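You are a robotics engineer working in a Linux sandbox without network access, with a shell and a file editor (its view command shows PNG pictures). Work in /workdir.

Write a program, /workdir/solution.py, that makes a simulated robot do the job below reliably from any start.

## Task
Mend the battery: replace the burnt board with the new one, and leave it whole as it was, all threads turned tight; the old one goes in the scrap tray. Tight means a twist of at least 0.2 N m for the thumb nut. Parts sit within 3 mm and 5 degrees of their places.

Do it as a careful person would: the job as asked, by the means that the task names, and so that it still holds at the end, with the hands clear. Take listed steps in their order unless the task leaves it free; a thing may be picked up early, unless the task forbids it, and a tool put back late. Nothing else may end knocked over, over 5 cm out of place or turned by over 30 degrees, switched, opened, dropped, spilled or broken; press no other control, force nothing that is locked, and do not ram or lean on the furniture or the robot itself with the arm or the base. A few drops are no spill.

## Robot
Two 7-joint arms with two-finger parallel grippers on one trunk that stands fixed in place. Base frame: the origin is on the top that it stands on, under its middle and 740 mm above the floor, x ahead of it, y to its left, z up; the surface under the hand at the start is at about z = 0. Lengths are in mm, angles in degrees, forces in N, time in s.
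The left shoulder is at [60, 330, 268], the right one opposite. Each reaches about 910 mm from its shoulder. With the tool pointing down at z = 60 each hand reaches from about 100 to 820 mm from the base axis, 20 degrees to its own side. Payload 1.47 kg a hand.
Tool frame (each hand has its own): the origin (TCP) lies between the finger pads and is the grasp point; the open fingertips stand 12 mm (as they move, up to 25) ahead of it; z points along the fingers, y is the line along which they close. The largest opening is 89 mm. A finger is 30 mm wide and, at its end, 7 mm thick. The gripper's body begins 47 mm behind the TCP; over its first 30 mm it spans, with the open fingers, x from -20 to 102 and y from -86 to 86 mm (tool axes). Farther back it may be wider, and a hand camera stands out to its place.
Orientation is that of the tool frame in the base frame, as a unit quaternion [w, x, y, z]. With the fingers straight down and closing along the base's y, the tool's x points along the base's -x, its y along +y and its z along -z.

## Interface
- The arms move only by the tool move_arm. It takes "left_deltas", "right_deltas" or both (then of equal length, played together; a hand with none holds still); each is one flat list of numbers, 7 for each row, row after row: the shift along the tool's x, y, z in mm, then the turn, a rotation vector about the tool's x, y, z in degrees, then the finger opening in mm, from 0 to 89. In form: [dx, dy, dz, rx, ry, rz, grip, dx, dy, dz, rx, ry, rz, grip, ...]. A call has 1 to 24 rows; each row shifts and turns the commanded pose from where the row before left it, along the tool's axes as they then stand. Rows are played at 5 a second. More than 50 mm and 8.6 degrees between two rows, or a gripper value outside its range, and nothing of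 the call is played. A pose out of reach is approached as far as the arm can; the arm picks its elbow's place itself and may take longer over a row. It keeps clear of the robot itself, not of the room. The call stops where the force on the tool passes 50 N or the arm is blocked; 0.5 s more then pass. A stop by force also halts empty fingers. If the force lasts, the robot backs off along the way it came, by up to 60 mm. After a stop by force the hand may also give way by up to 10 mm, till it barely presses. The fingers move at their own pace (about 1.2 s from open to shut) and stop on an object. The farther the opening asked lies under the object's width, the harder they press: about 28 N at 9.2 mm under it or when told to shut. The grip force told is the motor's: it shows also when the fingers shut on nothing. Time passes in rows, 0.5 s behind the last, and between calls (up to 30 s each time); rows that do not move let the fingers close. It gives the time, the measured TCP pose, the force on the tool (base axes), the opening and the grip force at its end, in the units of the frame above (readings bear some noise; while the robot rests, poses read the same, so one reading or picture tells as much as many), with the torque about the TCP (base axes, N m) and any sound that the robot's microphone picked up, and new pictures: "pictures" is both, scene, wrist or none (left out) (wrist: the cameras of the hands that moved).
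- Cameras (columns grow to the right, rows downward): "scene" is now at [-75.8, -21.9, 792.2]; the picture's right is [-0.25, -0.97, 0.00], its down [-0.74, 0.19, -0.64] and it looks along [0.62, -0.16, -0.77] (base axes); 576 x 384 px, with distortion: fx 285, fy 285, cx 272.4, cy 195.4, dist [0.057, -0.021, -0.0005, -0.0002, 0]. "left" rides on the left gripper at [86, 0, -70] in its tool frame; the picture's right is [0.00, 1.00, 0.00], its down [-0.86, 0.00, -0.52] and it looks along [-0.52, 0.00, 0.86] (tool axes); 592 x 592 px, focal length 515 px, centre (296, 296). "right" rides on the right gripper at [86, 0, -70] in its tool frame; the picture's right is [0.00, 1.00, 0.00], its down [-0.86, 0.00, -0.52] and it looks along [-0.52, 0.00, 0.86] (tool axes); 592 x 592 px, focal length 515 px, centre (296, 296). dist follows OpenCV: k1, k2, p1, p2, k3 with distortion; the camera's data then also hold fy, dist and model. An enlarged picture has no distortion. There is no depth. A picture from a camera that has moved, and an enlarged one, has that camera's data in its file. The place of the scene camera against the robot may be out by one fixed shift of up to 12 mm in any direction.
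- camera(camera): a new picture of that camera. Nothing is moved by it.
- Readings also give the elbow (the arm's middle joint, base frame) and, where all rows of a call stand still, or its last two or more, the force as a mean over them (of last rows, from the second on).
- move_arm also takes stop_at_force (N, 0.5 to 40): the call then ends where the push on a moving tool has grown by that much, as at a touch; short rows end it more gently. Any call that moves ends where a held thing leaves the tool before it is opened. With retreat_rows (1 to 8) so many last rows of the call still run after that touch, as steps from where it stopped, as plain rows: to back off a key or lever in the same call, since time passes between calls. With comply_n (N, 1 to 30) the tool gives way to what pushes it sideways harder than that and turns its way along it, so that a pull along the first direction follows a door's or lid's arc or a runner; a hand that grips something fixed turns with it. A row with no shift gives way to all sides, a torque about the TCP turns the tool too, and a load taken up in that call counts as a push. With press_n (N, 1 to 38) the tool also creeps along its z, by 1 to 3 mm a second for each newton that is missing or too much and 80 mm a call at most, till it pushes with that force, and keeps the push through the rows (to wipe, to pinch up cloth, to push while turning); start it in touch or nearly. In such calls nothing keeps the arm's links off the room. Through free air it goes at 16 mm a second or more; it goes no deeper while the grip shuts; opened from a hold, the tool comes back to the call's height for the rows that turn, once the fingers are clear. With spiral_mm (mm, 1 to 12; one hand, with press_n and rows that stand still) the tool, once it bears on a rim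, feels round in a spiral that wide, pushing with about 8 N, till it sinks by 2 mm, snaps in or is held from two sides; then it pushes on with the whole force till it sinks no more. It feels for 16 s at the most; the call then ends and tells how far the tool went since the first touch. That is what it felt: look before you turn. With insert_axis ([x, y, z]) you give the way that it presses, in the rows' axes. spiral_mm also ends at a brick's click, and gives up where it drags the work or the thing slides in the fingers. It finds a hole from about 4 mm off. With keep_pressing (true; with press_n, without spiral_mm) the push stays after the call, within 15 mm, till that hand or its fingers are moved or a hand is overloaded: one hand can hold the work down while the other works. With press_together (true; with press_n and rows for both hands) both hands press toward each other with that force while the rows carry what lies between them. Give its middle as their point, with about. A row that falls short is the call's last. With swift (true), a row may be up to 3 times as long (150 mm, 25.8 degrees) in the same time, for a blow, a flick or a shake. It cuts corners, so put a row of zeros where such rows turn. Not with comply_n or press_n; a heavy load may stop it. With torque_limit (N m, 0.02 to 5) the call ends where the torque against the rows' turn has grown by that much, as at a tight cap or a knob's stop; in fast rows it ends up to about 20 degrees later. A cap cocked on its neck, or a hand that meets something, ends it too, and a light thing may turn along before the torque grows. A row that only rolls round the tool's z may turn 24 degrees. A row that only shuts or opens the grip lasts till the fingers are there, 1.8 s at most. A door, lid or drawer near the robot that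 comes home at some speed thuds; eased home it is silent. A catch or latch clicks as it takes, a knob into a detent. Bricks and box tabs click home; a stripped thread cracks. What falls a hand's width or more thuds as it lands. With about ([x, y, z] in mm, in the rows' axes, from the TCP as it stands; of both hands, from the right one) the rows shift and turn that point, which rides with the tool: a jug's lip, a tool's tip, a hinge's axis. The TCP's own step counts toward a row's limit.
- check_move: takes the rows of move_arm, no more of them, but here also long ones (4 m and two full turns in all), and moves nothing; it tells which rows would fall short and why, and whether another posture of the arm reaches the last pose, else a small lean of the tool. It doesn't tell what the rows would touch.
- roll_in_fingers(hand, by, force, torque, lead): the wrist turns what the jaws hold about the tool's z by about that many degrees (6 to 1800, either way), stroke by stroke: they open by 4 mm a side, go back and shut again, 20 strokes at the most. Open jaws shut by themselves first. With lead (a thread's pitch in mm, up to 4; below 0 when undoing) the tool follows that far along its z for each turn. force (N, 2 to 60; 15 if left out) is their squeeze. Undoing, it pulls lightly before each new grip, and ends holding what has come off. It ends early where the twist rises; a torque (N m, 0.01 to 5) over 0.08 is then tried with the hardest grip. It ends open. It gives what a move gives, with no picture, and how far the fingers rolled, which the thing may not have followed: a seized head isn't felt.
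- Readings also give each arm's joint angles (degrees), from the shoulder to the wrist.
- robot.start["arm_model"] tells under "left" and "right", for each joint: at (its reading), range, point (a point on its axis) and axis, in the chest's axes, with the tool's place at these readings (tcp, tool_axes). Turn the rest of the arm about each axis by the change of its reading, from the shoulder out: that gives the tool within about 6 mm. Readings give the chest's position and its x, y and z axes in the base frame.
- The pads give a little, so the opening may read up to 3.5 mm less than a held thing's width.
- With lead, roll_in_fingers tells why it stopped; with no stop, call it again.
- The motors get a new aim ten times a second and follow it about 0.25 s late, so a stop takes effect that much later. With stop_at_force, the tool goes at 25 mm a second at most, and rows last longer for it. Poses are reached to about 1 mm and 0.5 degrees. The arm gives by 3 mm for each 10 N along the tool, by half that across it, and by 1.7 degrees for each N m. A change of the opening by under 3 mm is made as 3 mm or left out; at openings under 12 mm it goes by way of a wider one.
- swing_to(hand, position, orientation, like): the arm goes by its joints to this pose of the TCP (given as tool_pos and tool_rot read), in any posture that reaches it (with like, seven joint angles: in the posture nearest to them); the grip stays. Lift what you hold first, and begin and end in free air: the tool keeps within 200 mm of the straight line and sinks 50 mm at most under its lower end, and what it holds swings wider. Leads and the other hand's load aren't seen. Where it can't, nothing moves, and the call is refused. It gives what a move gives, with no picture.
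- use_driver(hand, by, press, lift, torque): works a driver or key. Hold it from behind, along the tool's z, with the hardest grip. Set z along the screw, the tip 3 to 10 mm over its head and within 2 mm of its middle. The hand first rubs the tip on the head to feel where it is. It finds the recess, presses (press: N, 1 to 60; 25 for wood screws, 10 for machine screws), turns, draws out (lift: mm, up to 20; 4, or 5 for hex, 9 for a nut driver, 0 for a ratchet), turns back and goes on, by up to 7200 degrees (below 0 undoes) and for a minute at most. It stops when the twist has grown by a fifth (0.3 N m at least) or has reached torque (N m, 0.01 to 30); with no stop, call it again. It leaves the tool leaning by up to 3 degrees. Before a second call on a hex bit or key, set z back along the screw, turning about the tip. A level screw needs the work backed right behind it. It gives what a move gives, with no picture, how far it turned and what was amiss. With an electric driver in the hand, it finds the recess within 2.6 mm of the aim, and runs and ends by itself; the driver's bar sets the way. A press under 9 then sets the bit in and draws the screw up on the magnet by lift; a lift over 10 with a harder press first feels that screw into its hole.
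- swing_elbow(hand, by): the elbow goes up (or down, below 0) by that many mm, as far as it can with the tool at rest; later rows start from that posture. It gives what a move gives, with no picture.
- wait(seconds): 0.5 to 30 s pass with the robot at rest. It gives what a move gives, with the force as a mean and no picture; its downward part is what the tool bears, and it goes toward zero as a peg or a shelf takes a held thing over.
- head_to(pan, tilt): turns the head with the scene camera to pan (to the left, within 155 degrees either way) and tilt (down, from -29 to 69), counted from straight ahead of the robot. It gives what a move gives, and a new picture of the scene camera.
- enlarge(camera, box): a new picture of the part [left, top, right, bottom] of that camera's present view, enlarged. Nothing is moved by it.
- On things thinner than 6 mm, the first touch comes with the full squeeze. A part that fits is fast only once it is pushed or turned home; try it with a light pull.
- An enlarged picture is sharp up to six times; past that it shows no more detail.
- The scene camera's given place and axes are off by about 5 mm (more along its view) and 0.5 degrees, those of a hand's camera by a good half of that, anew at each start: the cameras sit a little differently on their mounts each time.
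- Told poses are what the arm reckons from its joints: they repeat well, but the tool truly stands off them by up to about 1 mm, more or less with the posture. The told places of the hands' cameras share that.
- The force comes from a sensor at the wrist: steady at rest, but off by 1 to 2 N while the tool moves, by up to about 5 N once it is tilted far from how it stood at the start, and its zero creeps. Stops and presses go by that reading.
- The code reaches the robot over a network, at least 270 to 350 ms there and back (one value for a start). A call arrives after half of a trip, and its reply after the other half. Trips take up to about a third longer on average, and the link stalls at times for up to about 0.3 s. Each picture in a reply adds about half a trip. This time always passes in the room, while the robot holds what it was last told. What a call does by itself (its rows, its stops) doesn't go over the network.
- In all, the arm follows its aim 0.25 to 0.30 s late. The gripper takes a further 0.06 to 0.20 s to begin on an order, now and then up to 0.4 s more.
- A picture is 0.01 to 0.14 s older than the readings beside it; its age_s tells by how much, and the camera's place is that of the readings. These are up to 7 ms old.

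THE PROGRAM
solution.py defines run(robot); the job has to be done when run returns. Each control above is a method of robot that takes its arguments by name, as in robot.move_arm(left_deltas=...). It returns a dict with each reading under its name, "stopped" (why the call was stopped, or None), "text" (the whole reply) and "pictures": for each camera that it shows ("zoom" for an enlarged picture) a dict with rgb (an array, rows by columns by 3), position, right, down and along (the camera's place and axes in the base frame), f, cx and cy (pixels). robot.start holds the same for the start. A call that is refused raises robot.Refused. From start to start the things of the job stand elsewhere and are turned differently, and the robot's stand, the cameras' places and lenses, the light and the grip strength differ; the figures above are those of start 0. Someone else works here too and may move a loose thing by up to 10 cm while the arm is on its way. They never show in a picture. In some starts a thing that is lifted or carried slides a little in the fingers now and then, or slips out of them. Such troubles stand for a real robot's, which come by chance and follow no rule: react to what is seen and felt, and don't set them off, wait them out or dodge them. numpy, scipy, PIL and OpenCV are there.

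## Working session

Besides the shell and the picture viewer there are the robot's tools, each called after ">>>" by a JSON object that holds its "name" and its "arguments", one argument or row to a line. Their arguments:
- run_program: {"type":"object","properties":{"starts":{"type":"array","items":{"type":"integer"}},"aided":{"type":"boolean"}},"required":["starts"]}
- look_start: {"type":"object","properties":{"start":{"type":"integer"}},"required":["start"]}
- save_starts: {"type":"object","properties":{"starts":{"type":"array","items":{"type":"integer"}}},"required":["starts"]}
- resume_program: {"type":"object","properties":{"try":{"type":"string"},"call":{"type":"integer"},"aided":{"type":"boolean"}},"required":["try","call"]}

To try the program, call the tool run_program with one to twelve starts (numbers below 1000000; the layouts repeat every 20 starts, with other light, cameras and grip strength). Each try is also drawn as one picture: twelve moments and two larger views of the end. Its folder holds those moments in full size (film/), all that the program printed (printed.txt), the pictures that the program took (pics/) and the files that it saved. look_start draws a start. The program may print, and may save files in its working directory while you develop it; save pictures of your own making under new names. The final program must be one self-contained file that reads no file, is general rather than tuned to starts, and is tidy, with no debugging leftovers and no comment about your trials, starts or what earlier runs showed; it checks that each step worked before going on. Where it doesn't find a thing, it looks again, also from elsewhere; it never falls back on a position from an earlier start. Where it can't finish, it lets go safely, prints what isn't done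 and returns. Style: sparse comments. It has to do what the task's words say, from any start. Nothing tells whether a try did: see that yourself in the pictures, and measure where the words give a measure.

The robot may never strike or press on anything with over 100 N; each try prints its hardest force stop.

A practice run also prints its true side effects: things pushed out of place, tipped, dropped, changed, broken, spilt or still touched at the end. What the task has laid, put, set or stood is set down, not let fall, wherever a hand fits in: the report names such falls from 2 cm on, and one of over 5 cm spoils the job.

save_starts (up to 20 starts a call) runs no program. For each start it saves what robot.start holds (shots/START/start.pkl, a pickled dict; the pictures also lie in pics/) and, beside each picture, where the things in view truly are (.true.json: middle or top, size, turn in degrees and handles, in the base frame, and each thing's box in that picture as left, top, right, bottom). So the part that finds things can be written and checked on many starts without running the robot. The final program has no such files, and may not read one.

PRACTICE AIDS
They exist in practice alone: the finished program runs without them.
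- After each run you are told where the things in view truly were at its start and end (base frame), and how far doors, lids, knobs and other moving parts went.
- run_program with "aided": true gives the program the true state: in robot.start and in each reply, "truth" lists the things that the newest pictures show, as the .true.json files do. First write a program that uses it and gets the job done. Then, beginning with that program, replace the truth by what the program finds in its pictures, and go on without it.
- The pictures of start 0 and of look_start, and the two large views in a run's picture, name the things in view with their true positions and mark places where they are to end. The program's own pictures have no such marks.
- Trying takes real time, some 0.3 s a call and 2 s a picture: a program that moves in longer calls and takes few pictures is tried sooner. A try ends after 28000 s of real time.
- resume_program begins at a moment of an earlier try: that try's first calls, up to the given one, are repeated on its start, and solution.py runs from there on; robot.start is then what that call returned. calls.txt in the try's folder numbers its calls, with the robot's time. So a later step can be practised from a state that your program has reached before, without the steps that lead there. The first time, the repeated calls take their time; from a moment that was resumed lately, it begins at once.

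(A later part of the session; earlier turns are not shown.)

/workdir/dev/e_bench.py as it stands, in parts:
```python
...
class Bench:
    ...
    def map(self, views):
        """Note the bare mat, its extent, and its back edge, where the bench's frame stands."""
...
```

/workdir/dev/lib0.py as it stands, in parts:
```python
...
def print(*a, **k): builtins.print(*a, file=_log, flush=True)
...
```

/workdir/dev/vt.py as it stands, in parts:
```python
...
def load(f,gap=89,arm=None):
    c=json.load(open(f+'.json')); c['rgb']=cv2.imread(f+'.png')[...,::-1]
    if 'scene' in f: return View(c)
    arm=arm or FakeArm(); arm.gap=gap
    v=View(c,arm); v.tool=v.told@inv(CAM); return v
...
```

```bash
cd /workdir && sed -n 1330,1796p solution.py
```

```text
                raise Missing(thing)
        else:
            raise Missing(thing)
        T = thing.pose @ grip.pose
        arm.opening = grip.opening
        arm.settle(backed(T, 36))
        T = backed(arm.aim, -36)
        blocked = arm.feel(T, 4, 8)
        if not blocked:
            arm.fingers(max(0, grip.width - 12))
        if blocked or abs(arm.gap - grip.width) > 2.5:
            arm.fingers(grip.opening)
            arm.follow([backed(arm.aim, HOVER)])
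            thing.failures.append(T)
            raise Missing(thing)
        arm.held, arm.grip = thing, grip
        if arm.feel(raised(T, 20), 4, 12):
            arm.feel(T)
            self.let_go(arm)
            thing.failures.append(T)
            raise Missing(thing)
        arm.follow([raised(T, LIFT)])
        arm.grip = grip.release
        return way

    def let_go(self, arm):
        arm.held = None
        arm.fingers(arm.grip.opening)
        arm.follow([backed(arm.aim, HOVER)])

    def bring_over(self, arm, goals):
        """Carry the held thing above the easiest goal, and measure both there."""
        thing, bench = arm.held, self.bench
        for _ in range(TRIES):
            for _, goal in self.ranked(arm, thing, arm.grip, goals, 12):
                T = goal.pose @ arm.grip.pose
                if self.travel(arm, backed(T, HOVER), [T]):
                    break
            else:
                return None
            if goal.base is bench.tray:  # a step back brings the tray's near end into the picture
                self.step(arm, arm.aim @ pose(35 * X), raised(T, 30))
            view, expected = arm.look(), goal.pose
            self.check_grip(arm, view)
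            view = self.past_load(arm, view)
            if goal.base is bench.pack:
                self.check_pack(view, OPEN_PACK if thing is bench.new else PACK)
            elif goal.base and not self.sight(goal.base, view):
                self.find(goal.base)
                continue
            elif not goal.base and bench.occupied(thing, goal.pose, view):
                goals = [other for other in goals if apart(other.pose, goal.pose)[0] > 50]
                continue
            if apart(expected, goal.pose)[0] < 10:
                return goal
        return None

    def put(self, arm, goals):
        """Set the held thing down at a goal. Returns whether it is seen to lie there."""
        thing, goal = arm.held, self.bring_over(arm, goals)
        if goal is None:
            return False
        exact = goal.base is self.bench.pack
        for shift in NUDGES[:1] + NUDGES[:7 if exact else 1]:
            T = goal.pose @ pose(shift) @ arm.grip.pose
            gap = 30 if goal.base else 15
            arm.settle(raised(T, gap))
            arm.feel(raised(arm.aim, -gap - 3))
            height = thing.pose[2, 3] - goal.pose[2, 3]
            if height < (2.0 if exact else 10.0):
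                break
            arm.follow([raised(T, 30)])
            self.check_grip(arm, arm.look())
        else:
            arm.follow([raised(arm.aim, 40)])
            self.bench.block(goal.pose)
            return False
        self.let_go(arm)
        if thing.fallen:
            self.find(thing)
            return False
        arm.fingers(AJAR)
        view = arm.look()
        if not self.sight(thing, view):
            self.find(thing)
        if exact:
            self.check_pack(view, OPEN_PACK if thing is self.bench.new else PACK)
            shift, turn = apart(goal.pose, thing.pose)
            return shift < 2.2 and turn < 2.5
        if goal.base and not self.sight(goal.base, view):
            self.find(goal.base)
        return not goal.base or self.bench.in_tray(thing)

    def may_stay(self, thing, goals):
        """Whether a thing has landed where it is wanted. A nut on its stud stays, as the thread may hold it."""
        bench = self.bench
        if goals and goals[0].base is bench.tray and bench.tray.distance(at_height(thing.pose, 15)[:3, 3]) < 0:
            self.find(bench.tray)
            return bench.in_tray(thing)
        return bench.on_stud(thing) or not goals and bench.lies_aside(thing)

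    def carry(self, thing, goals=None, setter=None):
        """Bring a thing to one of the goals, or else aside, whatever happens to it on the way."""
        for _ in range(TRIES):
            arm = next((arm for arm in self.arms if arm.held is thing), None)
            try:
                if not arm and self.may_stay(thing, goals):
                    return
                targets = final = goals or self.bench.spots(thing)
                if not arm:
                    way = self.take(thing, final)
                    arm, targets = way.arm, way.goals
                if targets is not final:
                    self.put(arm, targets)
                elif (setter or self.put)(arm, targets):
                    return
                if arm.held and goals:
                    self.put(arm, self.bench.spots(thing))
            except Missing as missing:
                self.find(missing.thing)
            except Bump as bump:
                self.keep_higher(bump)
        raise Trouble(f"the {thing.name} doesn't stay in the fingers or doesn't go to its place")


# ---------------------------------------------------------------- the job

NUT_GRIP_Z = HATCH_TOP + 2.5 + TIP
NUT_WIDTH, NUT_OPEN, NUT_SHUT = NUT_GRIPS[0].width, NUT_GRIPS[0].opening, 13.0
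THREAD_START = 78.0  # height of a nut that has sunk onto its stud
PITCH = 1.0
FEWEST_TURNS = 4.5  # a nut that stops sooner is jammed
FREE, TIGHT, AMPLE = 0.12, 0.22, 0.28  # twists in N m
DO_UP, UNDO = 1, -1
STROKES = ((-120, 10), (-150, 10), (-90, 10), (-95, 8), (-150, 8), (-45, 8), (-70, 6), (-145, 6), (0, 6))  # roll, rows
TRAY_ROOM = (69, 44)
ELBOW_ROOM = 250.0  # an arm that stands nearer to the bench's frame is only tucked away


class Job(Handler):
    def __init__(self, robot):
        super().__init__(robot)
        self.seat = flat(BAY_X, 0, BOARD_SEAT, 0)
        self.lid = flat(BAY_X, 0, PACK_TOP, 0)
        self.rolls = None  # the wrist's stroke at the stud in hand
        self.slack = 0.0  # the upward force that is read in free air above that stud

    def steps(self):
        bench = self.bench
        nuts = bench.studs.items()
        return [
            ("find the things", self.survey),
            ("measure the pack", self.measure_pack),
            *[("take off a thumb nut", partial(self.remove_nut, *nut)) for nut in nuts],
            ("take off the hatch", partial(self.carry, bench.hatch)),
            ("put the burnt board in the scrap tray", partial(self.carry, bench.old, self.scrap_goals())),
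            ("fit the new board", partial(self.carry, bench.new, [Goal(0, bench.pack, self.seat)])),
            ("fit the hatch", partial(self.carry, bench.hatch, [Goal(0, bench.pack, self.lid)])),
            *[("screw a thumb nut on tight", partial(self.fit_nut, *nut)) for nut in nuts],
            ("check the closed pack", self.inspect),
        ]

    def scrap_goals(self):
        goals = []
        for x, y, yaw in itertools.product((0, -15, 15), (0, -10, 10), range(0, 360, 10)):
            place = flat(x, y, TRAY_FLOOR, yaw)
            spare = (TRAY_ROOM - abs(apply(place, self.bench.old.hull)[:, :2])).min()
            if spare >= 0:
                goals.append(Goal((18 - spare) / 10, self.bench.tray, place))
        return goals

    def survey(self):
        bench, start = self.bench, self.robot.start["pictures"]
        views = [View(start[arm.side], arm) for arm in self.arms] + [View(start["scene"]), self.overview((380, 0))]
        self.search_bench([bench.pack], views)
        self.workers = [arm for arm in self.arms if bench.to_back(arm.shoulder) > ELBOW_ROOM] or self.arms
        for arm in self.arms:
            if arm not in self.workers:
                arm.tuck()
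                views.append(self.overview((450, 100 * arm.sign)))
            elif bench.to_back(arm.tool[:3, 3]) < 150:
                self.stand_clear(arm)
                views.append(self.overview((380, 100 * arm.sign)))
        self.search_bench([bench.leaflet, bench.tray, bench.new], views)
        self.lay_out_pack()

    def search_bench(self, things, views):
        """Place the things roughly, and add views from elsewhere as long as one is missing."""
        for arm, least in ((None, 0.65), (self.workers[0], 0.6), (self.workers[-1], 0.4)):
            if arm:
                views += self.look_round(arm) + [self.overview((380, 150 * arm.sign))]
            things = [thing for thing in things if not self.spot(thing, views, least)]
            if self.bench.pack.pose is not None:
                self.bench.map(views)
            if not things:
                return
        raise Missing(things[0])

    def lay_out_pack(self):
        bench = self.bench
        bench.hatch.pose, bench.old.pose = bench.pack.pose @ self.lid, bench.pack.pose @ self.seat
        for nut, x in bench.studs.items():
            nut.pose = bench.pack.pose @ flat(x, 0, HATCH_TOP, 0)

    def measure_pack(self):
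        """Measure the pack with each arm. What its rough place was out by also corrects its neighbours."""
        bench, rough = self.bench, self.bench.pack.pose[:3, 3]
        arms = sorted(self.workers, key=lambda arm: -sum(self.stud_strain(arm, x) for x in STUDS_X))
        fitters = [arm for arm in arms if self.calibrate(arm)]
        if not fitters:
            raise Trouble("the pack can't be measured")
        for thing in bench.things:
            thing.fitters = fitters
        for thing in (bench.tray, bench.leaflet):
            thing.pose = pose(bench.pack.pose[:3, 3] - rough) @ thing.pose

    def calibrate(self, arm):
        """Find the pack's pose and the hand camera's true mounting from views all round."""
        pack, views = self.bench.pack, []
        self.use(arm)
        arm.opening = WIDE
        side = np.sign(arm.present_roll() or 1)
        for x, z, roll in ((10, 240, 110), (-50, 180, 105), (110, 180, 35), (-30, 180, -35), (90, 180, -105),
                           (30, 220, -70), (30, 220, 0), (30, 220, 70)):
            if len(views) < 5 and self.travel(arm, arm.posed(apply(pack.pose, (x, 0, z)), roll * side)):
                views.append(arm.look())
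        if len(views) < 4:
            return False
        T, _ = search(CLOSED_PACK, views[:1], pack.pose[:2, 3], 60, 0.0, 2.5)
        T, _ = fit(CLOSED_PACK, views[:1], T, (8, 8, 4, 1, 1, 3), (16, 10, 6))
        T, agree = fit(CLOSED_PACK, views, flat(*T[:2, 3], 0, yaw_of(T)), (8, 8, 0.3, 0.05, 0.05, 3),
                       (30, 20, 12, 7, 4, 3), (4, 4, 4, 0.7, 0.7, 0.7))
        if agree < 0.6:
            arm.mount = np.eye(4)
            return False
        self.adopt_pack(arm, T)
        self.lay_out_pack()
        self.bench.map(views)
        return True

    # ---- thumb nuts

    def over_stud(self, arm, x, z, roll):
        return arm.posed(apply(self.bench.pack.pose, (x, 0, z)), roll)

    def wound(self, arm, x, z, roll):
        """Rows over a stud from the wrist's present roll to this one."""
        return [self.over_stud(arm, x, z, r) for r in np.linspace(arm.present_roll(), roll, len(self.rolls))]

    def stud_strain(self, arm, x):
        return min(20, self.bench.strain(arm, self.over_stud(arm, x, NUT_GRIP_Z, 0)))

    def choose_stroke(self, arm, x, way):
        """Go above a stud, to the start of the widest stroke that the wrist can make. Returns whether it has one."""
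        for low, rows in STROKES:
            rolls = low + ROLL_STEP * np.arange(rows + 1)
            stroke = [self.over_stud(arm, x, NUT_GRIP_Z, roll) for roll in rolls[::way]]
            above = [raised(T, HOVER + THREAD_START - HATCH_TOP) for T in stroke]
            if (min(self.bench.room(apply(T, hand(AJAR)), arm.held) for T in stroke) > 15
                    and self.travel(arm, above[0], stroke) and arm.can_follow(above)):
                self.rolls = rolls
                return True
        return False

    def straddle(self, nut, x, z):
        """Bring the open fingers of the arm that suits it down round a nut on its stud."""
        for arm in sorted(nut.fitters, key=lambda arm: self.stud_strain(arm, x) + self.change_cost(arm)):
            self.use(arm)
            arm.opening = AJAR
            if self.choose_stroke(arm, x, UNDO):
                break
        else:
            raise Trouble("there is no room to turn a thumb nut")
        nut.fitters = [arm]
        self.check_pack(arm.look(), PACK._replace(rims=PACK.rims + moved(NUT.rims, pose((x, 0, nut.pose[2, 3])))))
        arm.opening = NUT_OPEN
        arm.follow([self.over_stud(arm, x, z + 22, self.rolls[-1])])
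        self.slack = arm.force[2]
        if arm.feel(raised(arm.aim, -22), 4, 8):
            raise Missing(nut)
        return arm

    def check_nut(self, arm, nut):
        if abs(arm.gap - NUT_WIDTH) > 2.5:
            arm.fingers(NUT_OPEN)
            raise Missing(nut)

    def stays(self, arm):
        """Whether the nut in the fingers withstands a light pull. If not, it ends lifted off its stud."""
        return self.slack - arm.force[2] > 2.5 or arm.feel(raised(arm.aim, 8), 2, 5)

    def inch(self, arm, nut, x, first, last):
        """Turn a nut in small steps with the hardest grip, and give the twist after each."""
        arm.fingers(NUT_OPEN)
        arm.follow(self.wound(arm, x, NUT_GRIP_Z, first))
        zero, way = arm.twist, np.sign(last - first)
        arm.fingers(0.0)
        self.check_nut(arm, nut)
        if way == UNDO:  # a nut that has dropped onto its stud catches there until it is pulled
            arm.feel(raised(arm.aim, 6), 2, 5)
        for roll in np.arange(first, last, 4 * way)[1:]:
            arm.play([self.over_stud(arm, x, NUT_GRIP_Z, roll)])
            yield way * (arm.twist - zero)

    def loosen(self, arm, nut, x):
        """Work a nut back until it runs free for longer than the fingers take to slip from rib to rib."""
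        for _ in range(24):
            twists = []
            for twist in self.inch(arm, nut, x, self.rolls[-1], self.rolls[0]):
                twists.append(twist)
                if len(twists) > 8 and max(twists[-8:]) < FREE:
                    return
        raise Trouble("a thumb nut doesn't come loose")

    def unscrew(self, nut, x):
        """Turn a nut back stroke by stroke, until a light pull lifts it off."""
        arm = self.straddle(nut, x, NUT_GRIP_Z)
        lead, z = PITCH * np.ptp(self.rolls) / 360, NUT_GRIP_Z + np.clip(nut.pose[2, 3] - HATCH_TOP, 0, 6)
        self.loosen(arm, nut, x)
        for _ in range(int(9 * PITCH / lead)):
            back = self.wound(arm, x, z, self.rolls[-1])
            stroke = [self.over_stud(arm, x, z, roll) for roll in self.rolls[::UNDO]]
            openings = [arm.opening] + [NUT_OPEN] * len(back) + [NUT_SHUT] * (len(stroke) + 1)
            if arm.play(back[:1] + back + stroke + [raised(stroke[-1], 2.6)], openings):
                break
            self.check_nut(arm, nut)
            z = min(z + lead, NUT_GRIP_Z + 6.5)
            if not self.stays(arm):
                arm.held, arm.grip = nut, NUT_GRIPS[0]
                arm.follow([raised(arm.aim, 40)])
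                return
        arm.fingers(NUT_OPEN)
        raise Missing(nut)

    def remove_nut(self, nut, x):
        for _ in range(5):
            try:
                self.unscrew(nut, x)
            except Missing:
                self.find(nut)
            self.carry(nut)
            if not self.bench.on_stud(nut):
                return
        raise Trouble("a thumb nut can't be taken off")

    def fit_nut(self, nut, x):
        goals = [Goal(0, self.bench.pack, flat(x, 0, THREAD_START, yaw)) for yaw in range(0, 360, 30)]
        for _ in range(5):
            self.carry(nut, goals, partial(self.start_thread, x))
            try:
                arm = self.active if self.active.held else self.straddle(nut, x, NUT_GRIP_Z + 5)
                seated = self.screw_down(arm, nut, x)
                if seated:
                    self.tighten(arm, nut, x)
                arm.fingers(NUT_OPEN)
                arm.follow([raised(arm.aim, HOVER)])
                nut.pose = self.bench.pack.pose @ flat(x, 0, HATCH_TOP if seated else THREAD_START, 0)
                if seated:
                    return
                self.unscrew(nut, x)
            except Missing:
                self.find(nut)
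        raise Trouble("a thumb nut doesn't go down its thread")

    def start_thread(self, x, arm, _):
        """Set the held nut on its stud and turn it until the thread holds it."""
        nut, pack = arm.held, self.bench.pack
        if not self.choose_stroke(arm, x, DO_UP):
            return False
        yaw = yaw_of(arm.aim) - yaw_of(arm.grip.pose) - yaw_of(pack.pose)
        goal = self.bring_over(arm, [Goal(0, pack, flat(x, 0, THREAD_START, yaw))])
        if goal is None:
            return False
        for count, shift in enumerate(NUDGES[:1] + NUDGES):
            place = goal.pose @ pose(apply(flat(0, 0, 0, yaw_of(arm.grip.pose)), shift))
            arm.follow([raised(place @ arm.grip.pose, 9)])
            if count < 2 or count % 3 == 0:
                self.check_grip(arm, arm.look())
            arm.settle(raised(place @ arm.grip.pose, 7))
            self.slack = arm.force[2]
            arm.feel(raised(arm.aim, -9), 1.0)
            if nut.pose[2, 3] < STUD_TOP - 0.4 and self.first_turn(arm):
                return True
        arm.follow([raised(arm.aim, 50)])
        return False

    def first_turn(self, arm):
        """One stroke from the start of the thread, undone if it jams. Returns whether the thread holds."""
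        place = raised(arm.aim, -0.8) @ inv(arm.grip.pose)
        turns, first = np.arange(0, np.ptp(self.rolls), 8.2), arm.present_roll()
        helix = [place @ flat(0, 0, -PITCH * turn / 360, -turn) @ arm.grip.pose for turn in turns]
        if arm.play(helix, torque_limit=0.15):
            arm.play(helix[:np.searchsorted(turns, arm.present_roll() - first) + 1][::-1])
            helix = helix[:1]
        arm.play([raised(helix[-1], 3.4)] * 3)
        holds = self.stays(arm)
        arm.play(helix[-1:] if holds else [raised(T, 11) for T in helix[::-1]])
        return holds

    def screw_down(self, arm, nut, x):
        """Turn a nut from the start of its thread until it stops. Returns whether it went all the way."""
        rolls, turns, stops = self.rolls, 0, 0
        if arm.held:
            arm.held, turns = None, (arm.present_roll() - rolls[0]) / 360
            arm.fingers(NUT_OPEN)
            arm.follow([self.over_stud(arm, x, NUT_GRIP_Z + 4.5, arm.present_roll())])
        while turns < 10 and stops < (1 if turns > FEWEST_TURNS else 3):
            z = NUT_GRIP_Z + max(0, 5.2 - PITCH * turns)
            back = self.wound(arm, x, z, rolls[0])
            arm.play(back + back[-1:], [NUT_OPEN] * len(back) + [NUT_SHUT])
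            self.check_nut(arm, nut)
            stopped = arm.play([self.over_stud(arm, x, z, roll) for roll in rolls[1:]], torque_limit=0.15)
            stops = stops + 1 if stopped else 0
            turns += (arm.present_roll() - rolls[0]) / 360
        return stops > 0 and turns > FEWEST_TURNS

    def tighten(self, arm, nut, x):
        """Turn on until the wrist feels the twist that is asked, with as much to spare as the grip gives."""
        twists = []
        for wanted in [AMPLE] * 3 + [TIGHT] * 5:
            first = np.clip(arm.present_roll() - 20, self.rolls[0], self.rolls[-1] - 60)
            twists += self.inch(arm, nut, x, first, first + 58)
            if max(twists) >= wanted:
                return
        raise Trouble("a thumb nut doesn't get tight")

    def inspect(self):
        """Look the pack over, from other sides as well where glare hides a nut."""
        arm, bench, unseen = self.active, self.bench, self.bench.nuts
        arm.opening = WIDE
        for roll in (np.clip(arm.present_roll(), -110, 110), -90, 90, 0):
            if self.travel(arm, arm.posed(apply(bench.pack.pose, (BAY_X, 0, 240)), roll)):
                view = arm.look()
                _, agree = fit(CLOSED_PACK, [view], bench.pack.pose, LEVEL)
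                unseen = [nut for nut in unseen if not (agree > 0.5 and self.sight(nut, view) and bench.on_stud(nut))]
                if not unseen:
                    return
        raise Trouble("the pack isn't seen to be whole")

    def withdraw(self):
        """Set down whatever is held and take the hands clear."""
        for arm in self.workers:
            with contextlib.suppress(Trouble, self.robot.Refused):
                if arm.held:
                    self.put(arm, self.bench.spots(arm.held))
            with contextlib.suppress(Trouble, self.robot.Refused):
                if arm.held:
                    arm.feel(at_height(arm.aim, 20), 3)
                    self.let_go(arm)
            with contextlib.suppress(Trouble, self.robot.Refused):
                if not arm.held and arm.aim[2, 3] < 250:
                    arm.fingers(min(arm.gap + 7, WIDE))
                    arm.follow([at_height(arm.aim, 250)])


def run(robot):
    job = Job(robot)
    steps = job.steps()
    for done, (name, step) in enumerate(steps):
        try:
            step()
        except Exception as trouble:
            print(f"Stopped: {trouble}. Not done: " + "; ".join(name for name, _ in steps[done:]) + ".")
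            break
    else:
        print("The new board is in, the pack is closed with both nuts tight, and the burnt board is in the tray.")
    job.withdraw()
```

```bash
cd /workdir && cat runs/067_start838/pics/007_left.json | head -c 600; echo; cat > tmp/bay.py <<'EOF'
"""Last hand picture of each try that shows the open bay, rectified onto the pack's top, with the board's nominal outline."""
import sys, glob, json, os, re
import numpy as np, cv2
from PIL import Image
def rect(png, hatch, yaw, z):
    c = json.load(open(png[:-4] + '.json'))
    im = np.array(Image.open(png).convert('RGB'))
    u, v = np.meshgrid(np.arange(-75, 75, .4), np.arange(45, -45, -.4))
    a = np.radians(yaw)
    P = np.stack([hatch[0] + u*np.cos(a) - v*np.sin(a), hatch[1] + u*np.sin(a) + v*np.cos(a), u*0 + z], -1) - c['position']
    x, y, d = P @ c['right'], P @ c['down'], P @ c['along']
    if d.min() < 20: return None
    mx, my = (x/d*c['f'] + c['cx'] - .5).astype('f4'), (y/d*c['f'] + c['cy'] - .5).astype('f4')
    return cv2.remap(im, mx, my, cv2.INTER_LINEAR)
tiles = []
for arg in sys.argv[2:]:
    run, hx, hy, yaw = arg.split(',')
    best = None
    for png in sorted(glob.glob(f'runs/{run}/pics/*_[lr]*.png'), key=lambda s: int(os.path.basename(s).split('_')[0])):
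        t = rect(png, (float(hx), float(hy)), float(yaw), 55)
        if t is None: continue
        r, g, b = np.moveaxis(t[60:165, 100:275].astype(float), 2, 0)
        if ((b > g*1.15) & (b > r*1.3) & (b > 40)).mean() > 0.3:
            best = (t, os.path.basename(png))
    t = np.ascontiguousarray(best[0])
    cv2.putText(t, run[9:] + ' ' + best[1], (4, 16), 0, .5, (255, 255, 0), 1)
    tiles.append(t)
while len(tiles) % 3: tiles.append(tiles[0]*0)
Image.fromarray(np.vstack([np.hstack(tiles[i:i+3]) for i in range(0, len(tiles), 3)])).save(sys.argv[1])
EOF
python3 tmp/bay.py tmp/bay067.png 067_start712,259,-70,-90 067_start733,260,29,-90 067_start754,260,30,-90 067_start775,260,-70,-90 067_start796,570,-39,0 067_start817,260,-170,-90 067_start838,260,129,-90 067_start859,260,30,-90 067_start880,570,-40,0 067_start901,160,-20,-90 067_start922,261,-70,-90 067_start943,260,-70,-90
```

```text
{"position": [336.5, 521.2, 440.1], "right": [0.3532, 0.9355, -0.0005], "down": [0.8015, -0.3024, 0.5159], "along": [0.4825, -0.1826, -0.8566], "f": 515.4, "cx": 296.0, "cy": 296.0, "age_s": 0.043}
```

View /workdir/tmp/bay067.png

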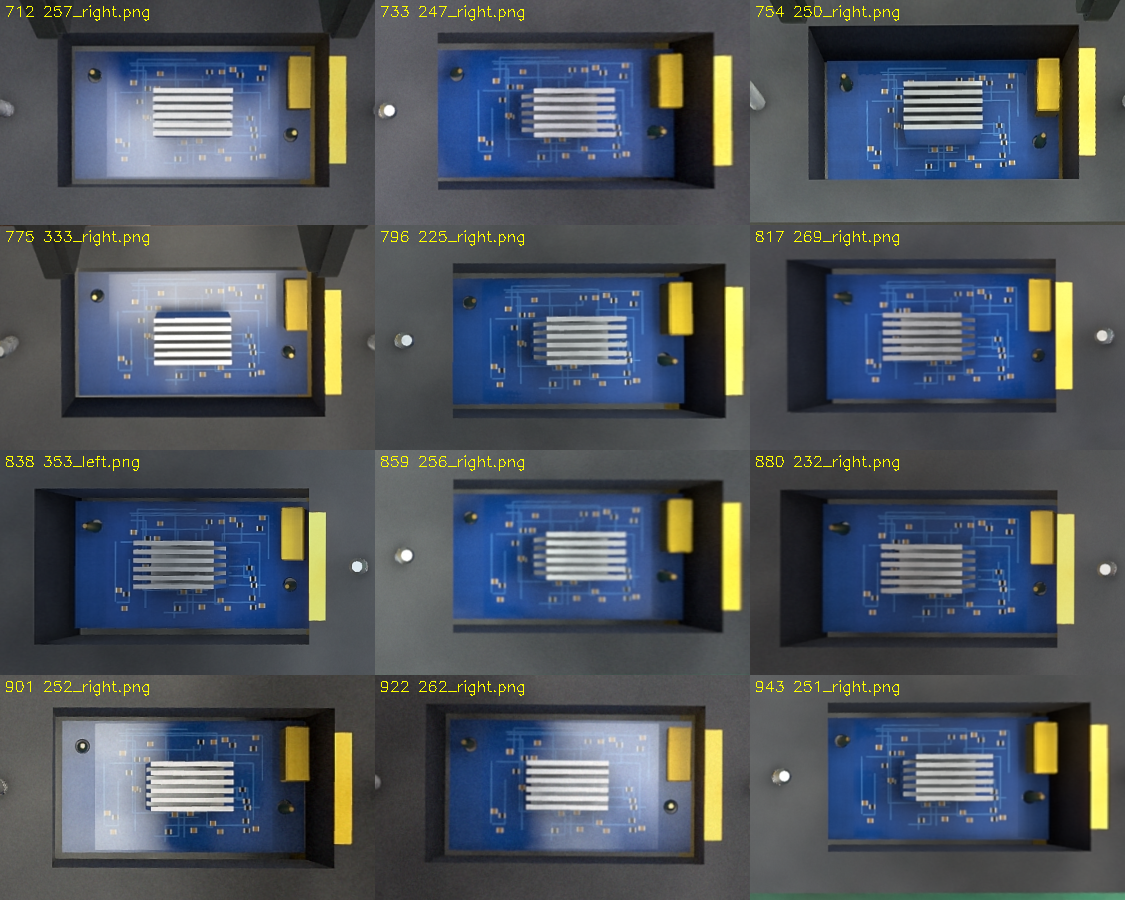

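```bash
cd /workdir && cat > tmp/sheet.py <<'EOF'
import sys, glob, os
import numpy as np, cv2
from PIL import Image
out, run, lo, hi, cols, w = sys.argv[1], sys.argv[2], *map(int, sys.argv[3:7])
fs = sorted(glob.glob(f'runs/{run}/pics/*.png'), key=lambda s: int(os.path.basename(s).split('_')[0]))
tiles = []
for f in fs:
    n = int(os.path.basename(f).split('_')[0])
    if lo <= n <= hi:
        t = np.array(Image.open(f).convert('RGB').resize((w, w), Image.LANCZOS))
        cv2.putText(t, os.path.basename(f)[:-4], (3, 12), 0, .42, (255, 255, 0), 1)
        tiles.append(t)
print(len(tiles))
while len(tiles) % cols: tiles.append(tiles[0]*0)
Image.fromarray(np.vstack([np.hstack(tiles[i:i+cols]) for i in range(0, len(tiles), cols)])).save(out)
EOF
python3 tmp/sheet.py tmp/s838.png 067_start838 90 700 10 150; python3 tmp/sheet.py tmp/s775.png 067_start775 50 700 10 150; for d in runs/067_*; do echo "$d $(ls $d/pics/*.png | wc -l)"; done
```

```text
32
27
runs/067_start712 40
runs/067_start733 39
runs/067_start754 41
runs/067_start775 41
runs/067_start796 38
runs/067_start817 46
runs/067_start838 52
runs/067_start859 41
runs/067_start880 36
runs/067_start901 39
runs/067_start922 40
runs/067_start943 39
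```

View /workdir/tmp/s838.png

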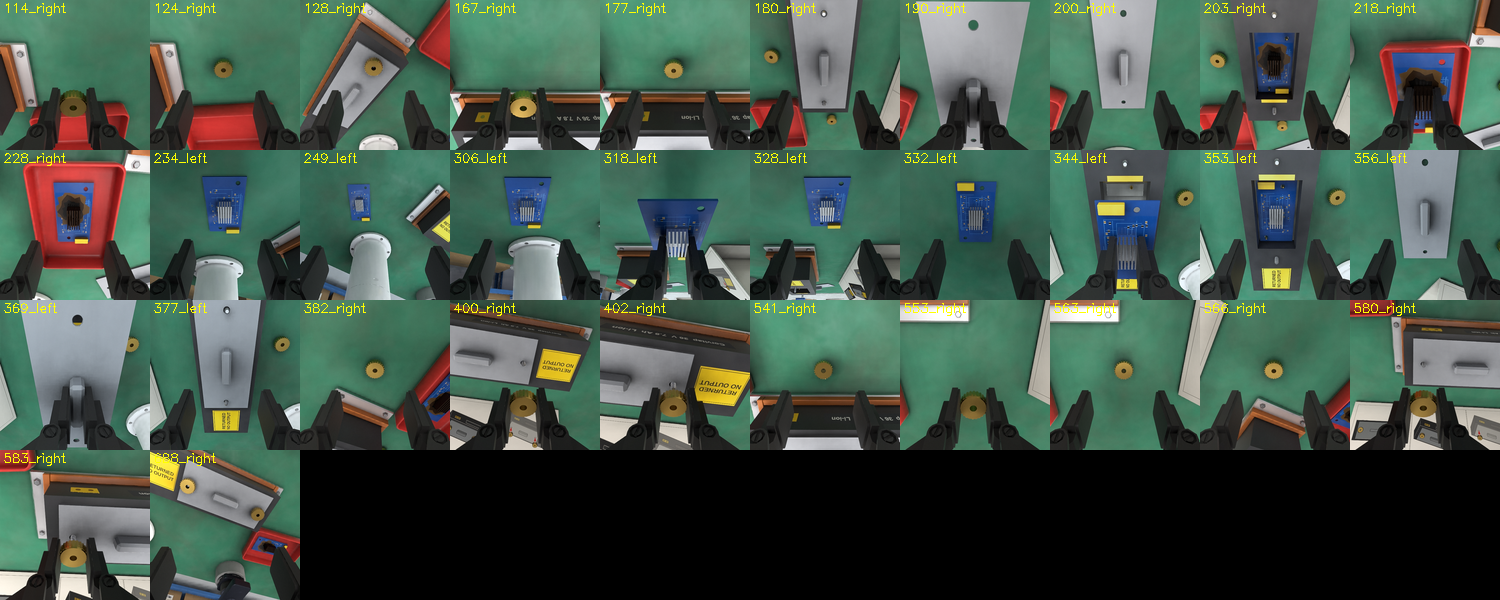

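View /workdir/tmp/s775.png

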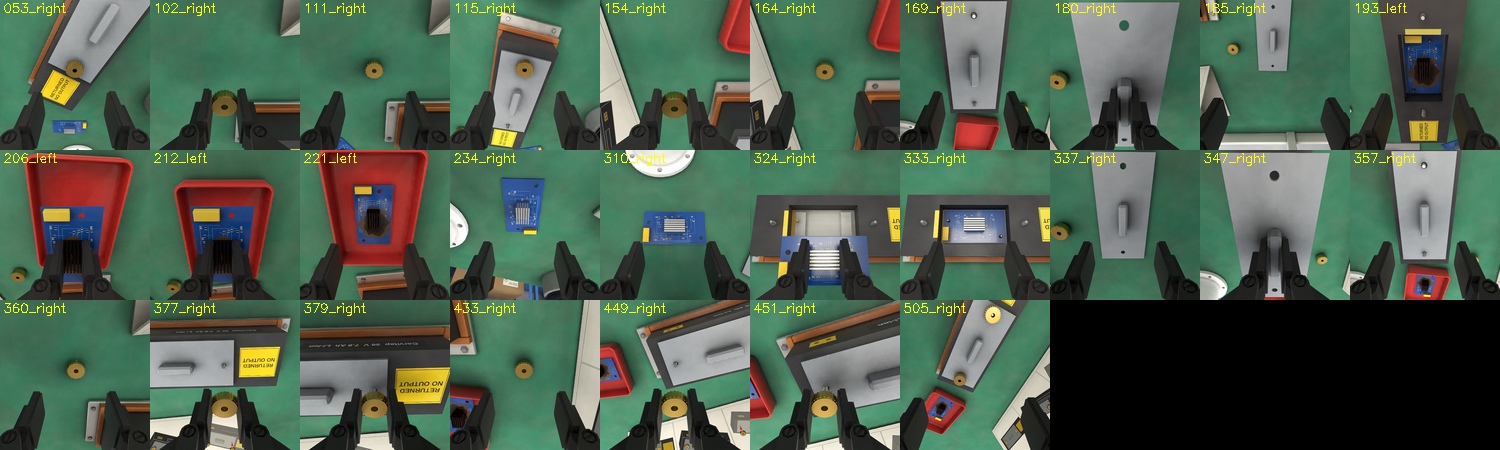

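>>> {"name": "run_program", "arguments": {
  "starts": [724,745,766,787,808,829,850,871],
  "aided": false
}}

```text
start 724: the program ran to its end; ended at 778 s after 377 calls; force stops 0; side effects: none; picture: runs/068_start724/film.png
truly, at the start (base frame, mm): new board middle [43.0, 207.0, 8.0], turned -151.0 degrees; service hatch middle [260.0, -20.0, 79.0], turned -90.0 degrees; thumb nut middle [260.0, 50.0, 79.0], turned -90.0 degrees; thumb nut middle [260.0, -90.0, 79.0], turned -90.0 degrees; scrap top [268.0, -262.0, 4.0], turned -79.0 degrees; scooter pack middle [260.0, 10.0, 44.0], turned -90.0 degrees; scrap tray middle [268.0, -262.0, 15.0], turned -79.0 degrees; leaflet middle [565.0, -12.0, 133.0], turned -78.0 degrees
truly, at the end (base frame, mm): new board middle [259.0, -19.0, 58.0], turned -90.0 degrees; service hatch middle [259.0, -20.0, 78.0], turned -91.0 degrees; thumb nut middle [259.0, 51.0, 79.0], turned -86.0 degrees; thumb nut middle [259.0, -89.0, 79.0], turned -72.0 degrees; burnt board middle [269.0, -266.0, 12.0], turned -79.0 degrees; scrap top [268.0, -262.0, 4.0], turned -79.0 degrees; scooter pack middle [259.0, 11.0, 44.0], turned -90.0 degrees; leaflet middle [565.0, -12.0, 133.0], turned -78.0 degrees; scrap tray middle [268.0, -262.0, 15.0], turned -79.0 degrees
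The new board is in, the pack is closed with both nuts tight, and the burnt board is in the tray.

start 745: the program ran to its end; ended at 778 s after 370 calls; force stops 0; side effects: none; picture: runs/068_start745/film.png
truly, at the start (base frame, mm): new board middle [282.0, -103.0, 8.0], turned 54.0 degrees; service hatch middle [570.0, -40.0, 79.0], turned 0.0 degrees; thumb nut middle [500.0, -40.0, 79.0], turned 0.0 degrees; thumb nut middle [640.0, -40.0, 79.0], turned 0.0 degrees; scrap top [875.0, -126.0, 4.0], turned -29.0 degrees; leaflet middle [679.0, 201.0, 133.0], turned 17.0 degrees; scooter pack middle [540.0, -40.0, 44.0], turned 0.0 degrees
truly, at the end (base frame, mm): service hatch middle [570.0, -40.0, 78.0], turned 0.0 degrees; thumb nut middle [500.0, -40.0, 79.0], turned 13.0 degrees; thumb nut middle [640.0, -40.0, 79.0], turned 26.0 degrees; burnt board middle [858.0, -119.0, 12.0], turned -10.0 degrees; scrap top [875.0, -126.0, 4.0], turned -29.0 degrees; scooter pack middle [540.0, -40.0, 44.0], turned 0.0 degrees; leaflet middle [679.0, 201.0, 133.0], turned 17.0 degrees; scrap tray middle [875.0, -126.0, 15.0], turned -29.0 degrees
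The new board is in, the pack is closed with both nuts tight, and the burnt board is in the tray.

start 766: the program ran to its end; ended at 752 s after 370 calls; force stops 0; side effects: none; picture: runs/068_start766/film.png
truly, at the start (base frame, mm): new board middle [835.0, 110.0, 8.0], turned 108.0 degrees; service hatch middle [530.0, 40.0, 79.0], turned 180.0 degrees; thumb nut middle [600.0, 40.0, 79.0], turned 180.0 degrees; thumb nut middle [460.0, 40.0, 79.0], turned 180.0 degrees; scrap top [250.0, 99.0, 4.0], turned -146.0 degrees; scrap tray middle [250.0, 99.0, 15.0], turned -146.0 degrees; leaflet middle [604.0, -224.0, 133.0], turned -160.0 degrees; scooter pack middle [560.0, 40.0, 44.0], turned 180.0 degrees
truly, at the end (base frame, mm): service hatch middle [530.0, 40.0, 78.0], turned 180.0 degrees; thumb nut middle [599.0, 40.0, 79.0], turned -164.0 degrees; thumb nut middle [459.0, 40.0, 79.0], turned -163.0 degrees; burnt board middle [245.0, 96.0, 12.0], turned 34.0 degrees; scrap top [250.0, 99.0, 4.0], turned -146.0 degrees; scooter pack middle [559.0, 40.0, 44.0], turned -180.0 degrees; leaflet middle [604.0, -224.0, 133.0], turned -160.0 degrees; scrap tray middle [250.0, 99.0, 15.0], turned -146.0 degrees
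The new board is in, the pack is closed with both nuts tight, and the burnt board is in the tray.

start 787: the program ran to its end; ended at 822 s after 417 calls; force stops 0; side effects: none; picture: runs/068_start787/film.png
truly, at the start (base frame, mm): new board middle [197.0, 135.0, 8.0], turned 133.0 degrees; service hatch middle [260.0, -120.0, 79.0], turned -90.0 degrees; thumb nut middle [260.0, -50.0, 79.0], turned -90.0 degrees; thumb nut middle [260.0, -190.0, 79.0], turned -90.0 degrees; scrap tray middle [214.0, -356.0, 15.0], turned -96.0 degrees; scooter pack middle [260.0, -90.0, 44.0], turned -90.0 degrees; leaflet middle [509.0, -139.0, 133.0], turned -82.0 degrees
truly, at the end (base frame, mm): service hatch middle [261.0, -120.0, 78.0], turned -90.0 degrees; thumb nut middle [260.0, -50.0, 79.0], turned -67.0 degrees; thumb nut middle [260.0, -190.0, 79.0], turned 137.0 degrees; burnt board middle [219.0, -357.0, 12.0], turned 84.0 degrees; scrap top [214.0, -356.0, 4.0], turned -96.0 degrees; scooter pack middle [260.0, -90.0, 44.0], turned -90.0 degrees; leaflet middle [509.0, -139.0, 133.0], turned -82.0 degrees; scrap tray middle [214.0, -356.0, 15.0], turned -96.0 degrees
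The new board is in, the pack is closed with both nuts tight, and the burnt board is in the tray.

start 808: the program ran to its end; ended at 798 s after 382 calls; force stops 0; side effects: none; picture: runs/068_start808/film.png
truly, at the start (base frame, mm): new board middle [276.0, 194.0, 8.0], turned -26.0 degrees; service hatch middle [260.0, -70.0, 79.0], turned -90.0 degrees; thumb nut middle [260.0, 0.0, 79.0], turned -90.0 degrees; thumb nut middle [260.0, -140.0, 79.0], turned -90.0 degrees; scrap top [252.0, -303.0, 4.0], turned -108.0 degrees; leaflet middle [518.0, -229.0, 133.0], turned -79.0 degrees; scrap tray middle [252.0, -303.0, 15.0], turned -108.0 degrees; scooter pack middle [260.0, -40.0, 44.0], turned -90.0 degrees
truly, at the end (base frame, mm): service hatch middle [260.0, -71.0, 78.0], turned -90.0 degrees; thumb nut middle [261.0, -1.0, 79.0], turned -67.0 degrees; thumb nut middle [261.0, -141.0, 79.0], turned -77.0 degrees; burnt board middle [251.0, -308.0, 12.0], turned -108.0 degrees; scrap top [252.0, -303.0, 4.0], turned -108.0 degrees; scooter pack middle [261.0, -41.0, 44.0], turned -90.0 degrees; scrap tray middle [252.0, -303.0, 15.0], turned -108.0 degrees; leaflet middle [518.0, -229.0, 133.0], turned -79.0 degrees
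The new board is in, the pack is closed with both nuts tight, and the burnt board is in the tray.

start 829: the program ran to its end; ended at 811 s after 382 calls; force stops 0; side effects: none; picture: runs/068_start829/film.png
truly, at the start (base frame, mm): new board middle [242.0, -164.0, 8.0], turned -152.0 degrees; service hatch middle [570.0, -40.0, 79.0], turned 0.0 degrees; thumb nut middle [500.0, -40.0, 79.0], turned 0.0 degrees; thumb nut middle [640.0, -40.0, 79.0], turned 0.0 degrees; scrap top [806.0, -163.0, 4.0], turned 32.0 degrees; scooter pack middle [540.0, -40.0, 44.0], turned 0.0 degrees
truly, at the end (base frame, mm): service hatch middle [570.0, -40.0, 78.0], turned 0.0 degrees; thumb nut middle [499.0, -40.0, 79.0], turned 16.0 degrees; thumb nut middle [639.0, -40.0, 79.0], turned 21.0 degrees; burnt board middle [807.0, -163.0, 12.0], turned 32.0 degrees; scrap top [806.0, -163.0, 4.0], turned 32.0 degrees; scooter pack middle [539.0, -40.0, 44.0], turned 0.0 degrees; leaflet middle [742.0, 205.0, 133.0], turned 1.0 degrees; scrap tray middle [806.0, -163.0, 15.0], turned 32.0 degrees
The new board is in, the pack is closed with both nuts tight, and the burnt board is in the tray.

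start 850: the program ran to its end; ended at 746 s after 350 calls; force stops 0; side effects: none; picture: runs/068_start850/film.png
truly, at the start (base frame, mm): new board middle [271.0, -40.0, 8.0], turned -142.0 degrees; service hatch middle [570.0, -40.0, 79.0], turned 0.0 degrees; thumb nut middle [500.0, -40.0, 79.0], turned 0.0 degrees; thumb nut middle [640.0, -40.0, 79.0], turned 0.0 degrees; scrap top [872.0, -102.0, 4.0], turned -4.0 degrees; leaflet middle [563.0, 204.0, 133.0], turned 14.0 degrees; scooter pack middle [540.0, -40.0, 44.0], turned 0.0 degrees
truly, at the end (base frame, mm): new board middle [571.0, -40.0, 58.0], turned 0.0 degrees; service hatch middle [569.0, -39.0, 78.0], turned 0.0 degrees; thumb nut middle [500.0, -39.0, 79.0], turned 6.0 degrees; thumb nut middle [640.0, -40.0, 79.0], turned 27.0 degrees; burnt board middle [871.0, -101.0, 12.0], turned -4.0 degrees; scrap top [872.0, -102.0, 4.0], turned -4.0 degrees; scooter pack middle [540.0, -39.0, 44.0], turned 0.0 degrees; leaflet middle [563.0, 204.0, 133.0], turned 14.0 degrees; scrap tray middle [872.0, -102.0, 15.0], turned -4.0 degrees
The new board is in, the pack is closed with both nuts tight, and the burnt board is in the tray.

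start 871: the program ran to its end; ended at 960 s after 583 calls; force stops 0; side effects: none; picture: runs/068_start871/film.png
truly, at the start (base frame, mm): service hatch middle [260.0, 230.0, 79.0], turned -90.0 degrees; thumb nut middle [260.0, 300.0, 79.0], turned -90.0 degrees; thumb nut middle [260.0, 160.0, 79.0], turned -90.0 degrees; scrap top [164.0, -11.0, 4.0], turned -116.0 degrees; leaflet middle [512.0, 282.0, 133.0], turned -92.0 degrees; scooter pack middle [260.0, 260.0, 44.0], turned -90.0 degrees; scrap tray middle [164.0, -11.0, 15.0], turned -116.0 degrees
truly, at the end (base frame, mm): service hatch middle [261.0, 230.0, 78.0], turned -90.0 degrees; thumb nut middle [260.0, 301.0, 79.0], turned 44.0 degrees; thumb nut middle [260.0, 161.0, 79.0], turned 13.0 degrees; burnt board middle [165.0, -9.0, 12.0], turned -116.0 degrees; scrap top [164.0, -11.0, 4.0], turned -116.0 degrees; scooter pack middle [260.0, 261.0, 44.0], turned -90.0 degrees; leaflet middle [512.0, 282.0, 133.0], turned -92.0 degrees; scrap tray middle [164.0, -11.0, 15.0], turned -116.0 degrees
The new board is in, the pack is closed with both nuts tight, and the burnt board is in the tray.
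```

```bash
cd /workdir && python3 tmp/bay.py tmp/bay068.png 068_start724,259,-20,-90 068_start745,570,-40,0 068_start766,530,40,180 068_start787,261,-120,-90 068_start808,260,-71,-90 068_start829,570,-40,0 068_start850,569,-39,0 068_start871,261,230,-90
for d in runs/067_* runs/068_*; do echo "$d pics $(ls $d/pics/*.png | wc -l) scene $(ls $d/pics/*scene.png | wc -l) checks $(grep -c check_move $d/calls.txt) moves $(grep -c move_arm $d/calls.txt)"; done
python3 tmp/sheet.py tmp/s871.png 068_start871 60 900 10 150; python3 tmp/sheet.py tmp/s817.png 067_start817 60 900 10 150; python3 tmp/sheet.py tmp/s787.png 068_start787 50 900 10 150
python3 - <<'EOF'
from PIL import Image
import numpy as np
ims=[np.array(Image.open(f'/workdir/tmp/s{n}.png')) for n in (871,817,787)]
Image.fromarray(np.vstack([x for im in ims for x in (im, np.full((8,1500,3),255,'u1'))])).save('/workdir/tmp/s3.png')
EOF
cmp solution.py runs/068_start871/solution.py && cmp solution.py runs/067_start712/solution.py && echo same
```

```text
runs/067_start712 pics 40 scene 2 checks 46 moves 328
runs/067_start733 pics 39 scene 2 checks 46 moves 323
runs/067_start754 pics 41 scene 2 checks 49 moves 339
runs/067_start775 pics 41 scene 2 checks 122 moves 326
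runs/067_start796 pics 38 scene 3 checks 38 moves 345
runs/067_start817 pics 46 scene 3 checks 51 moves 346
runs/067_start838 pics 52 scene 3 checks 140 moves 487
runs/067_start859 pics 41 scene 2 checks 46 moves 329
runs/067_start880 pics 36 scene 3 checks 37 moves 319
runs/067_start901 pics 39 scene 2 checks 48 moves 314
runs/067_start922 pics 40 scene 2 checks 64 moves 318
runs/067_start943 pics 39 scene 2 checks 44 moves 326
runs/068_start724 pics 39 scene 2 checks 54 moves 319
runs/068_start745 pics 38 scene 3 checks 40 moves 326
runs/068_start766 pics 39 scene 3 checks 41 moves 325
runs/068_start787 pics 45 scene 3 checks 70 moves 340
runs/068_start808 pics 39 scene 2 checks 44 moves 331
runs/068_start829 pics 40 scene 3 checks 41 moves 337
runs/068_start850 pics 35 scene 3 checks 35 moves 310
runs/068_start871 pics 46 scene 3 checks 218 moves 357
30
29
30
same
```

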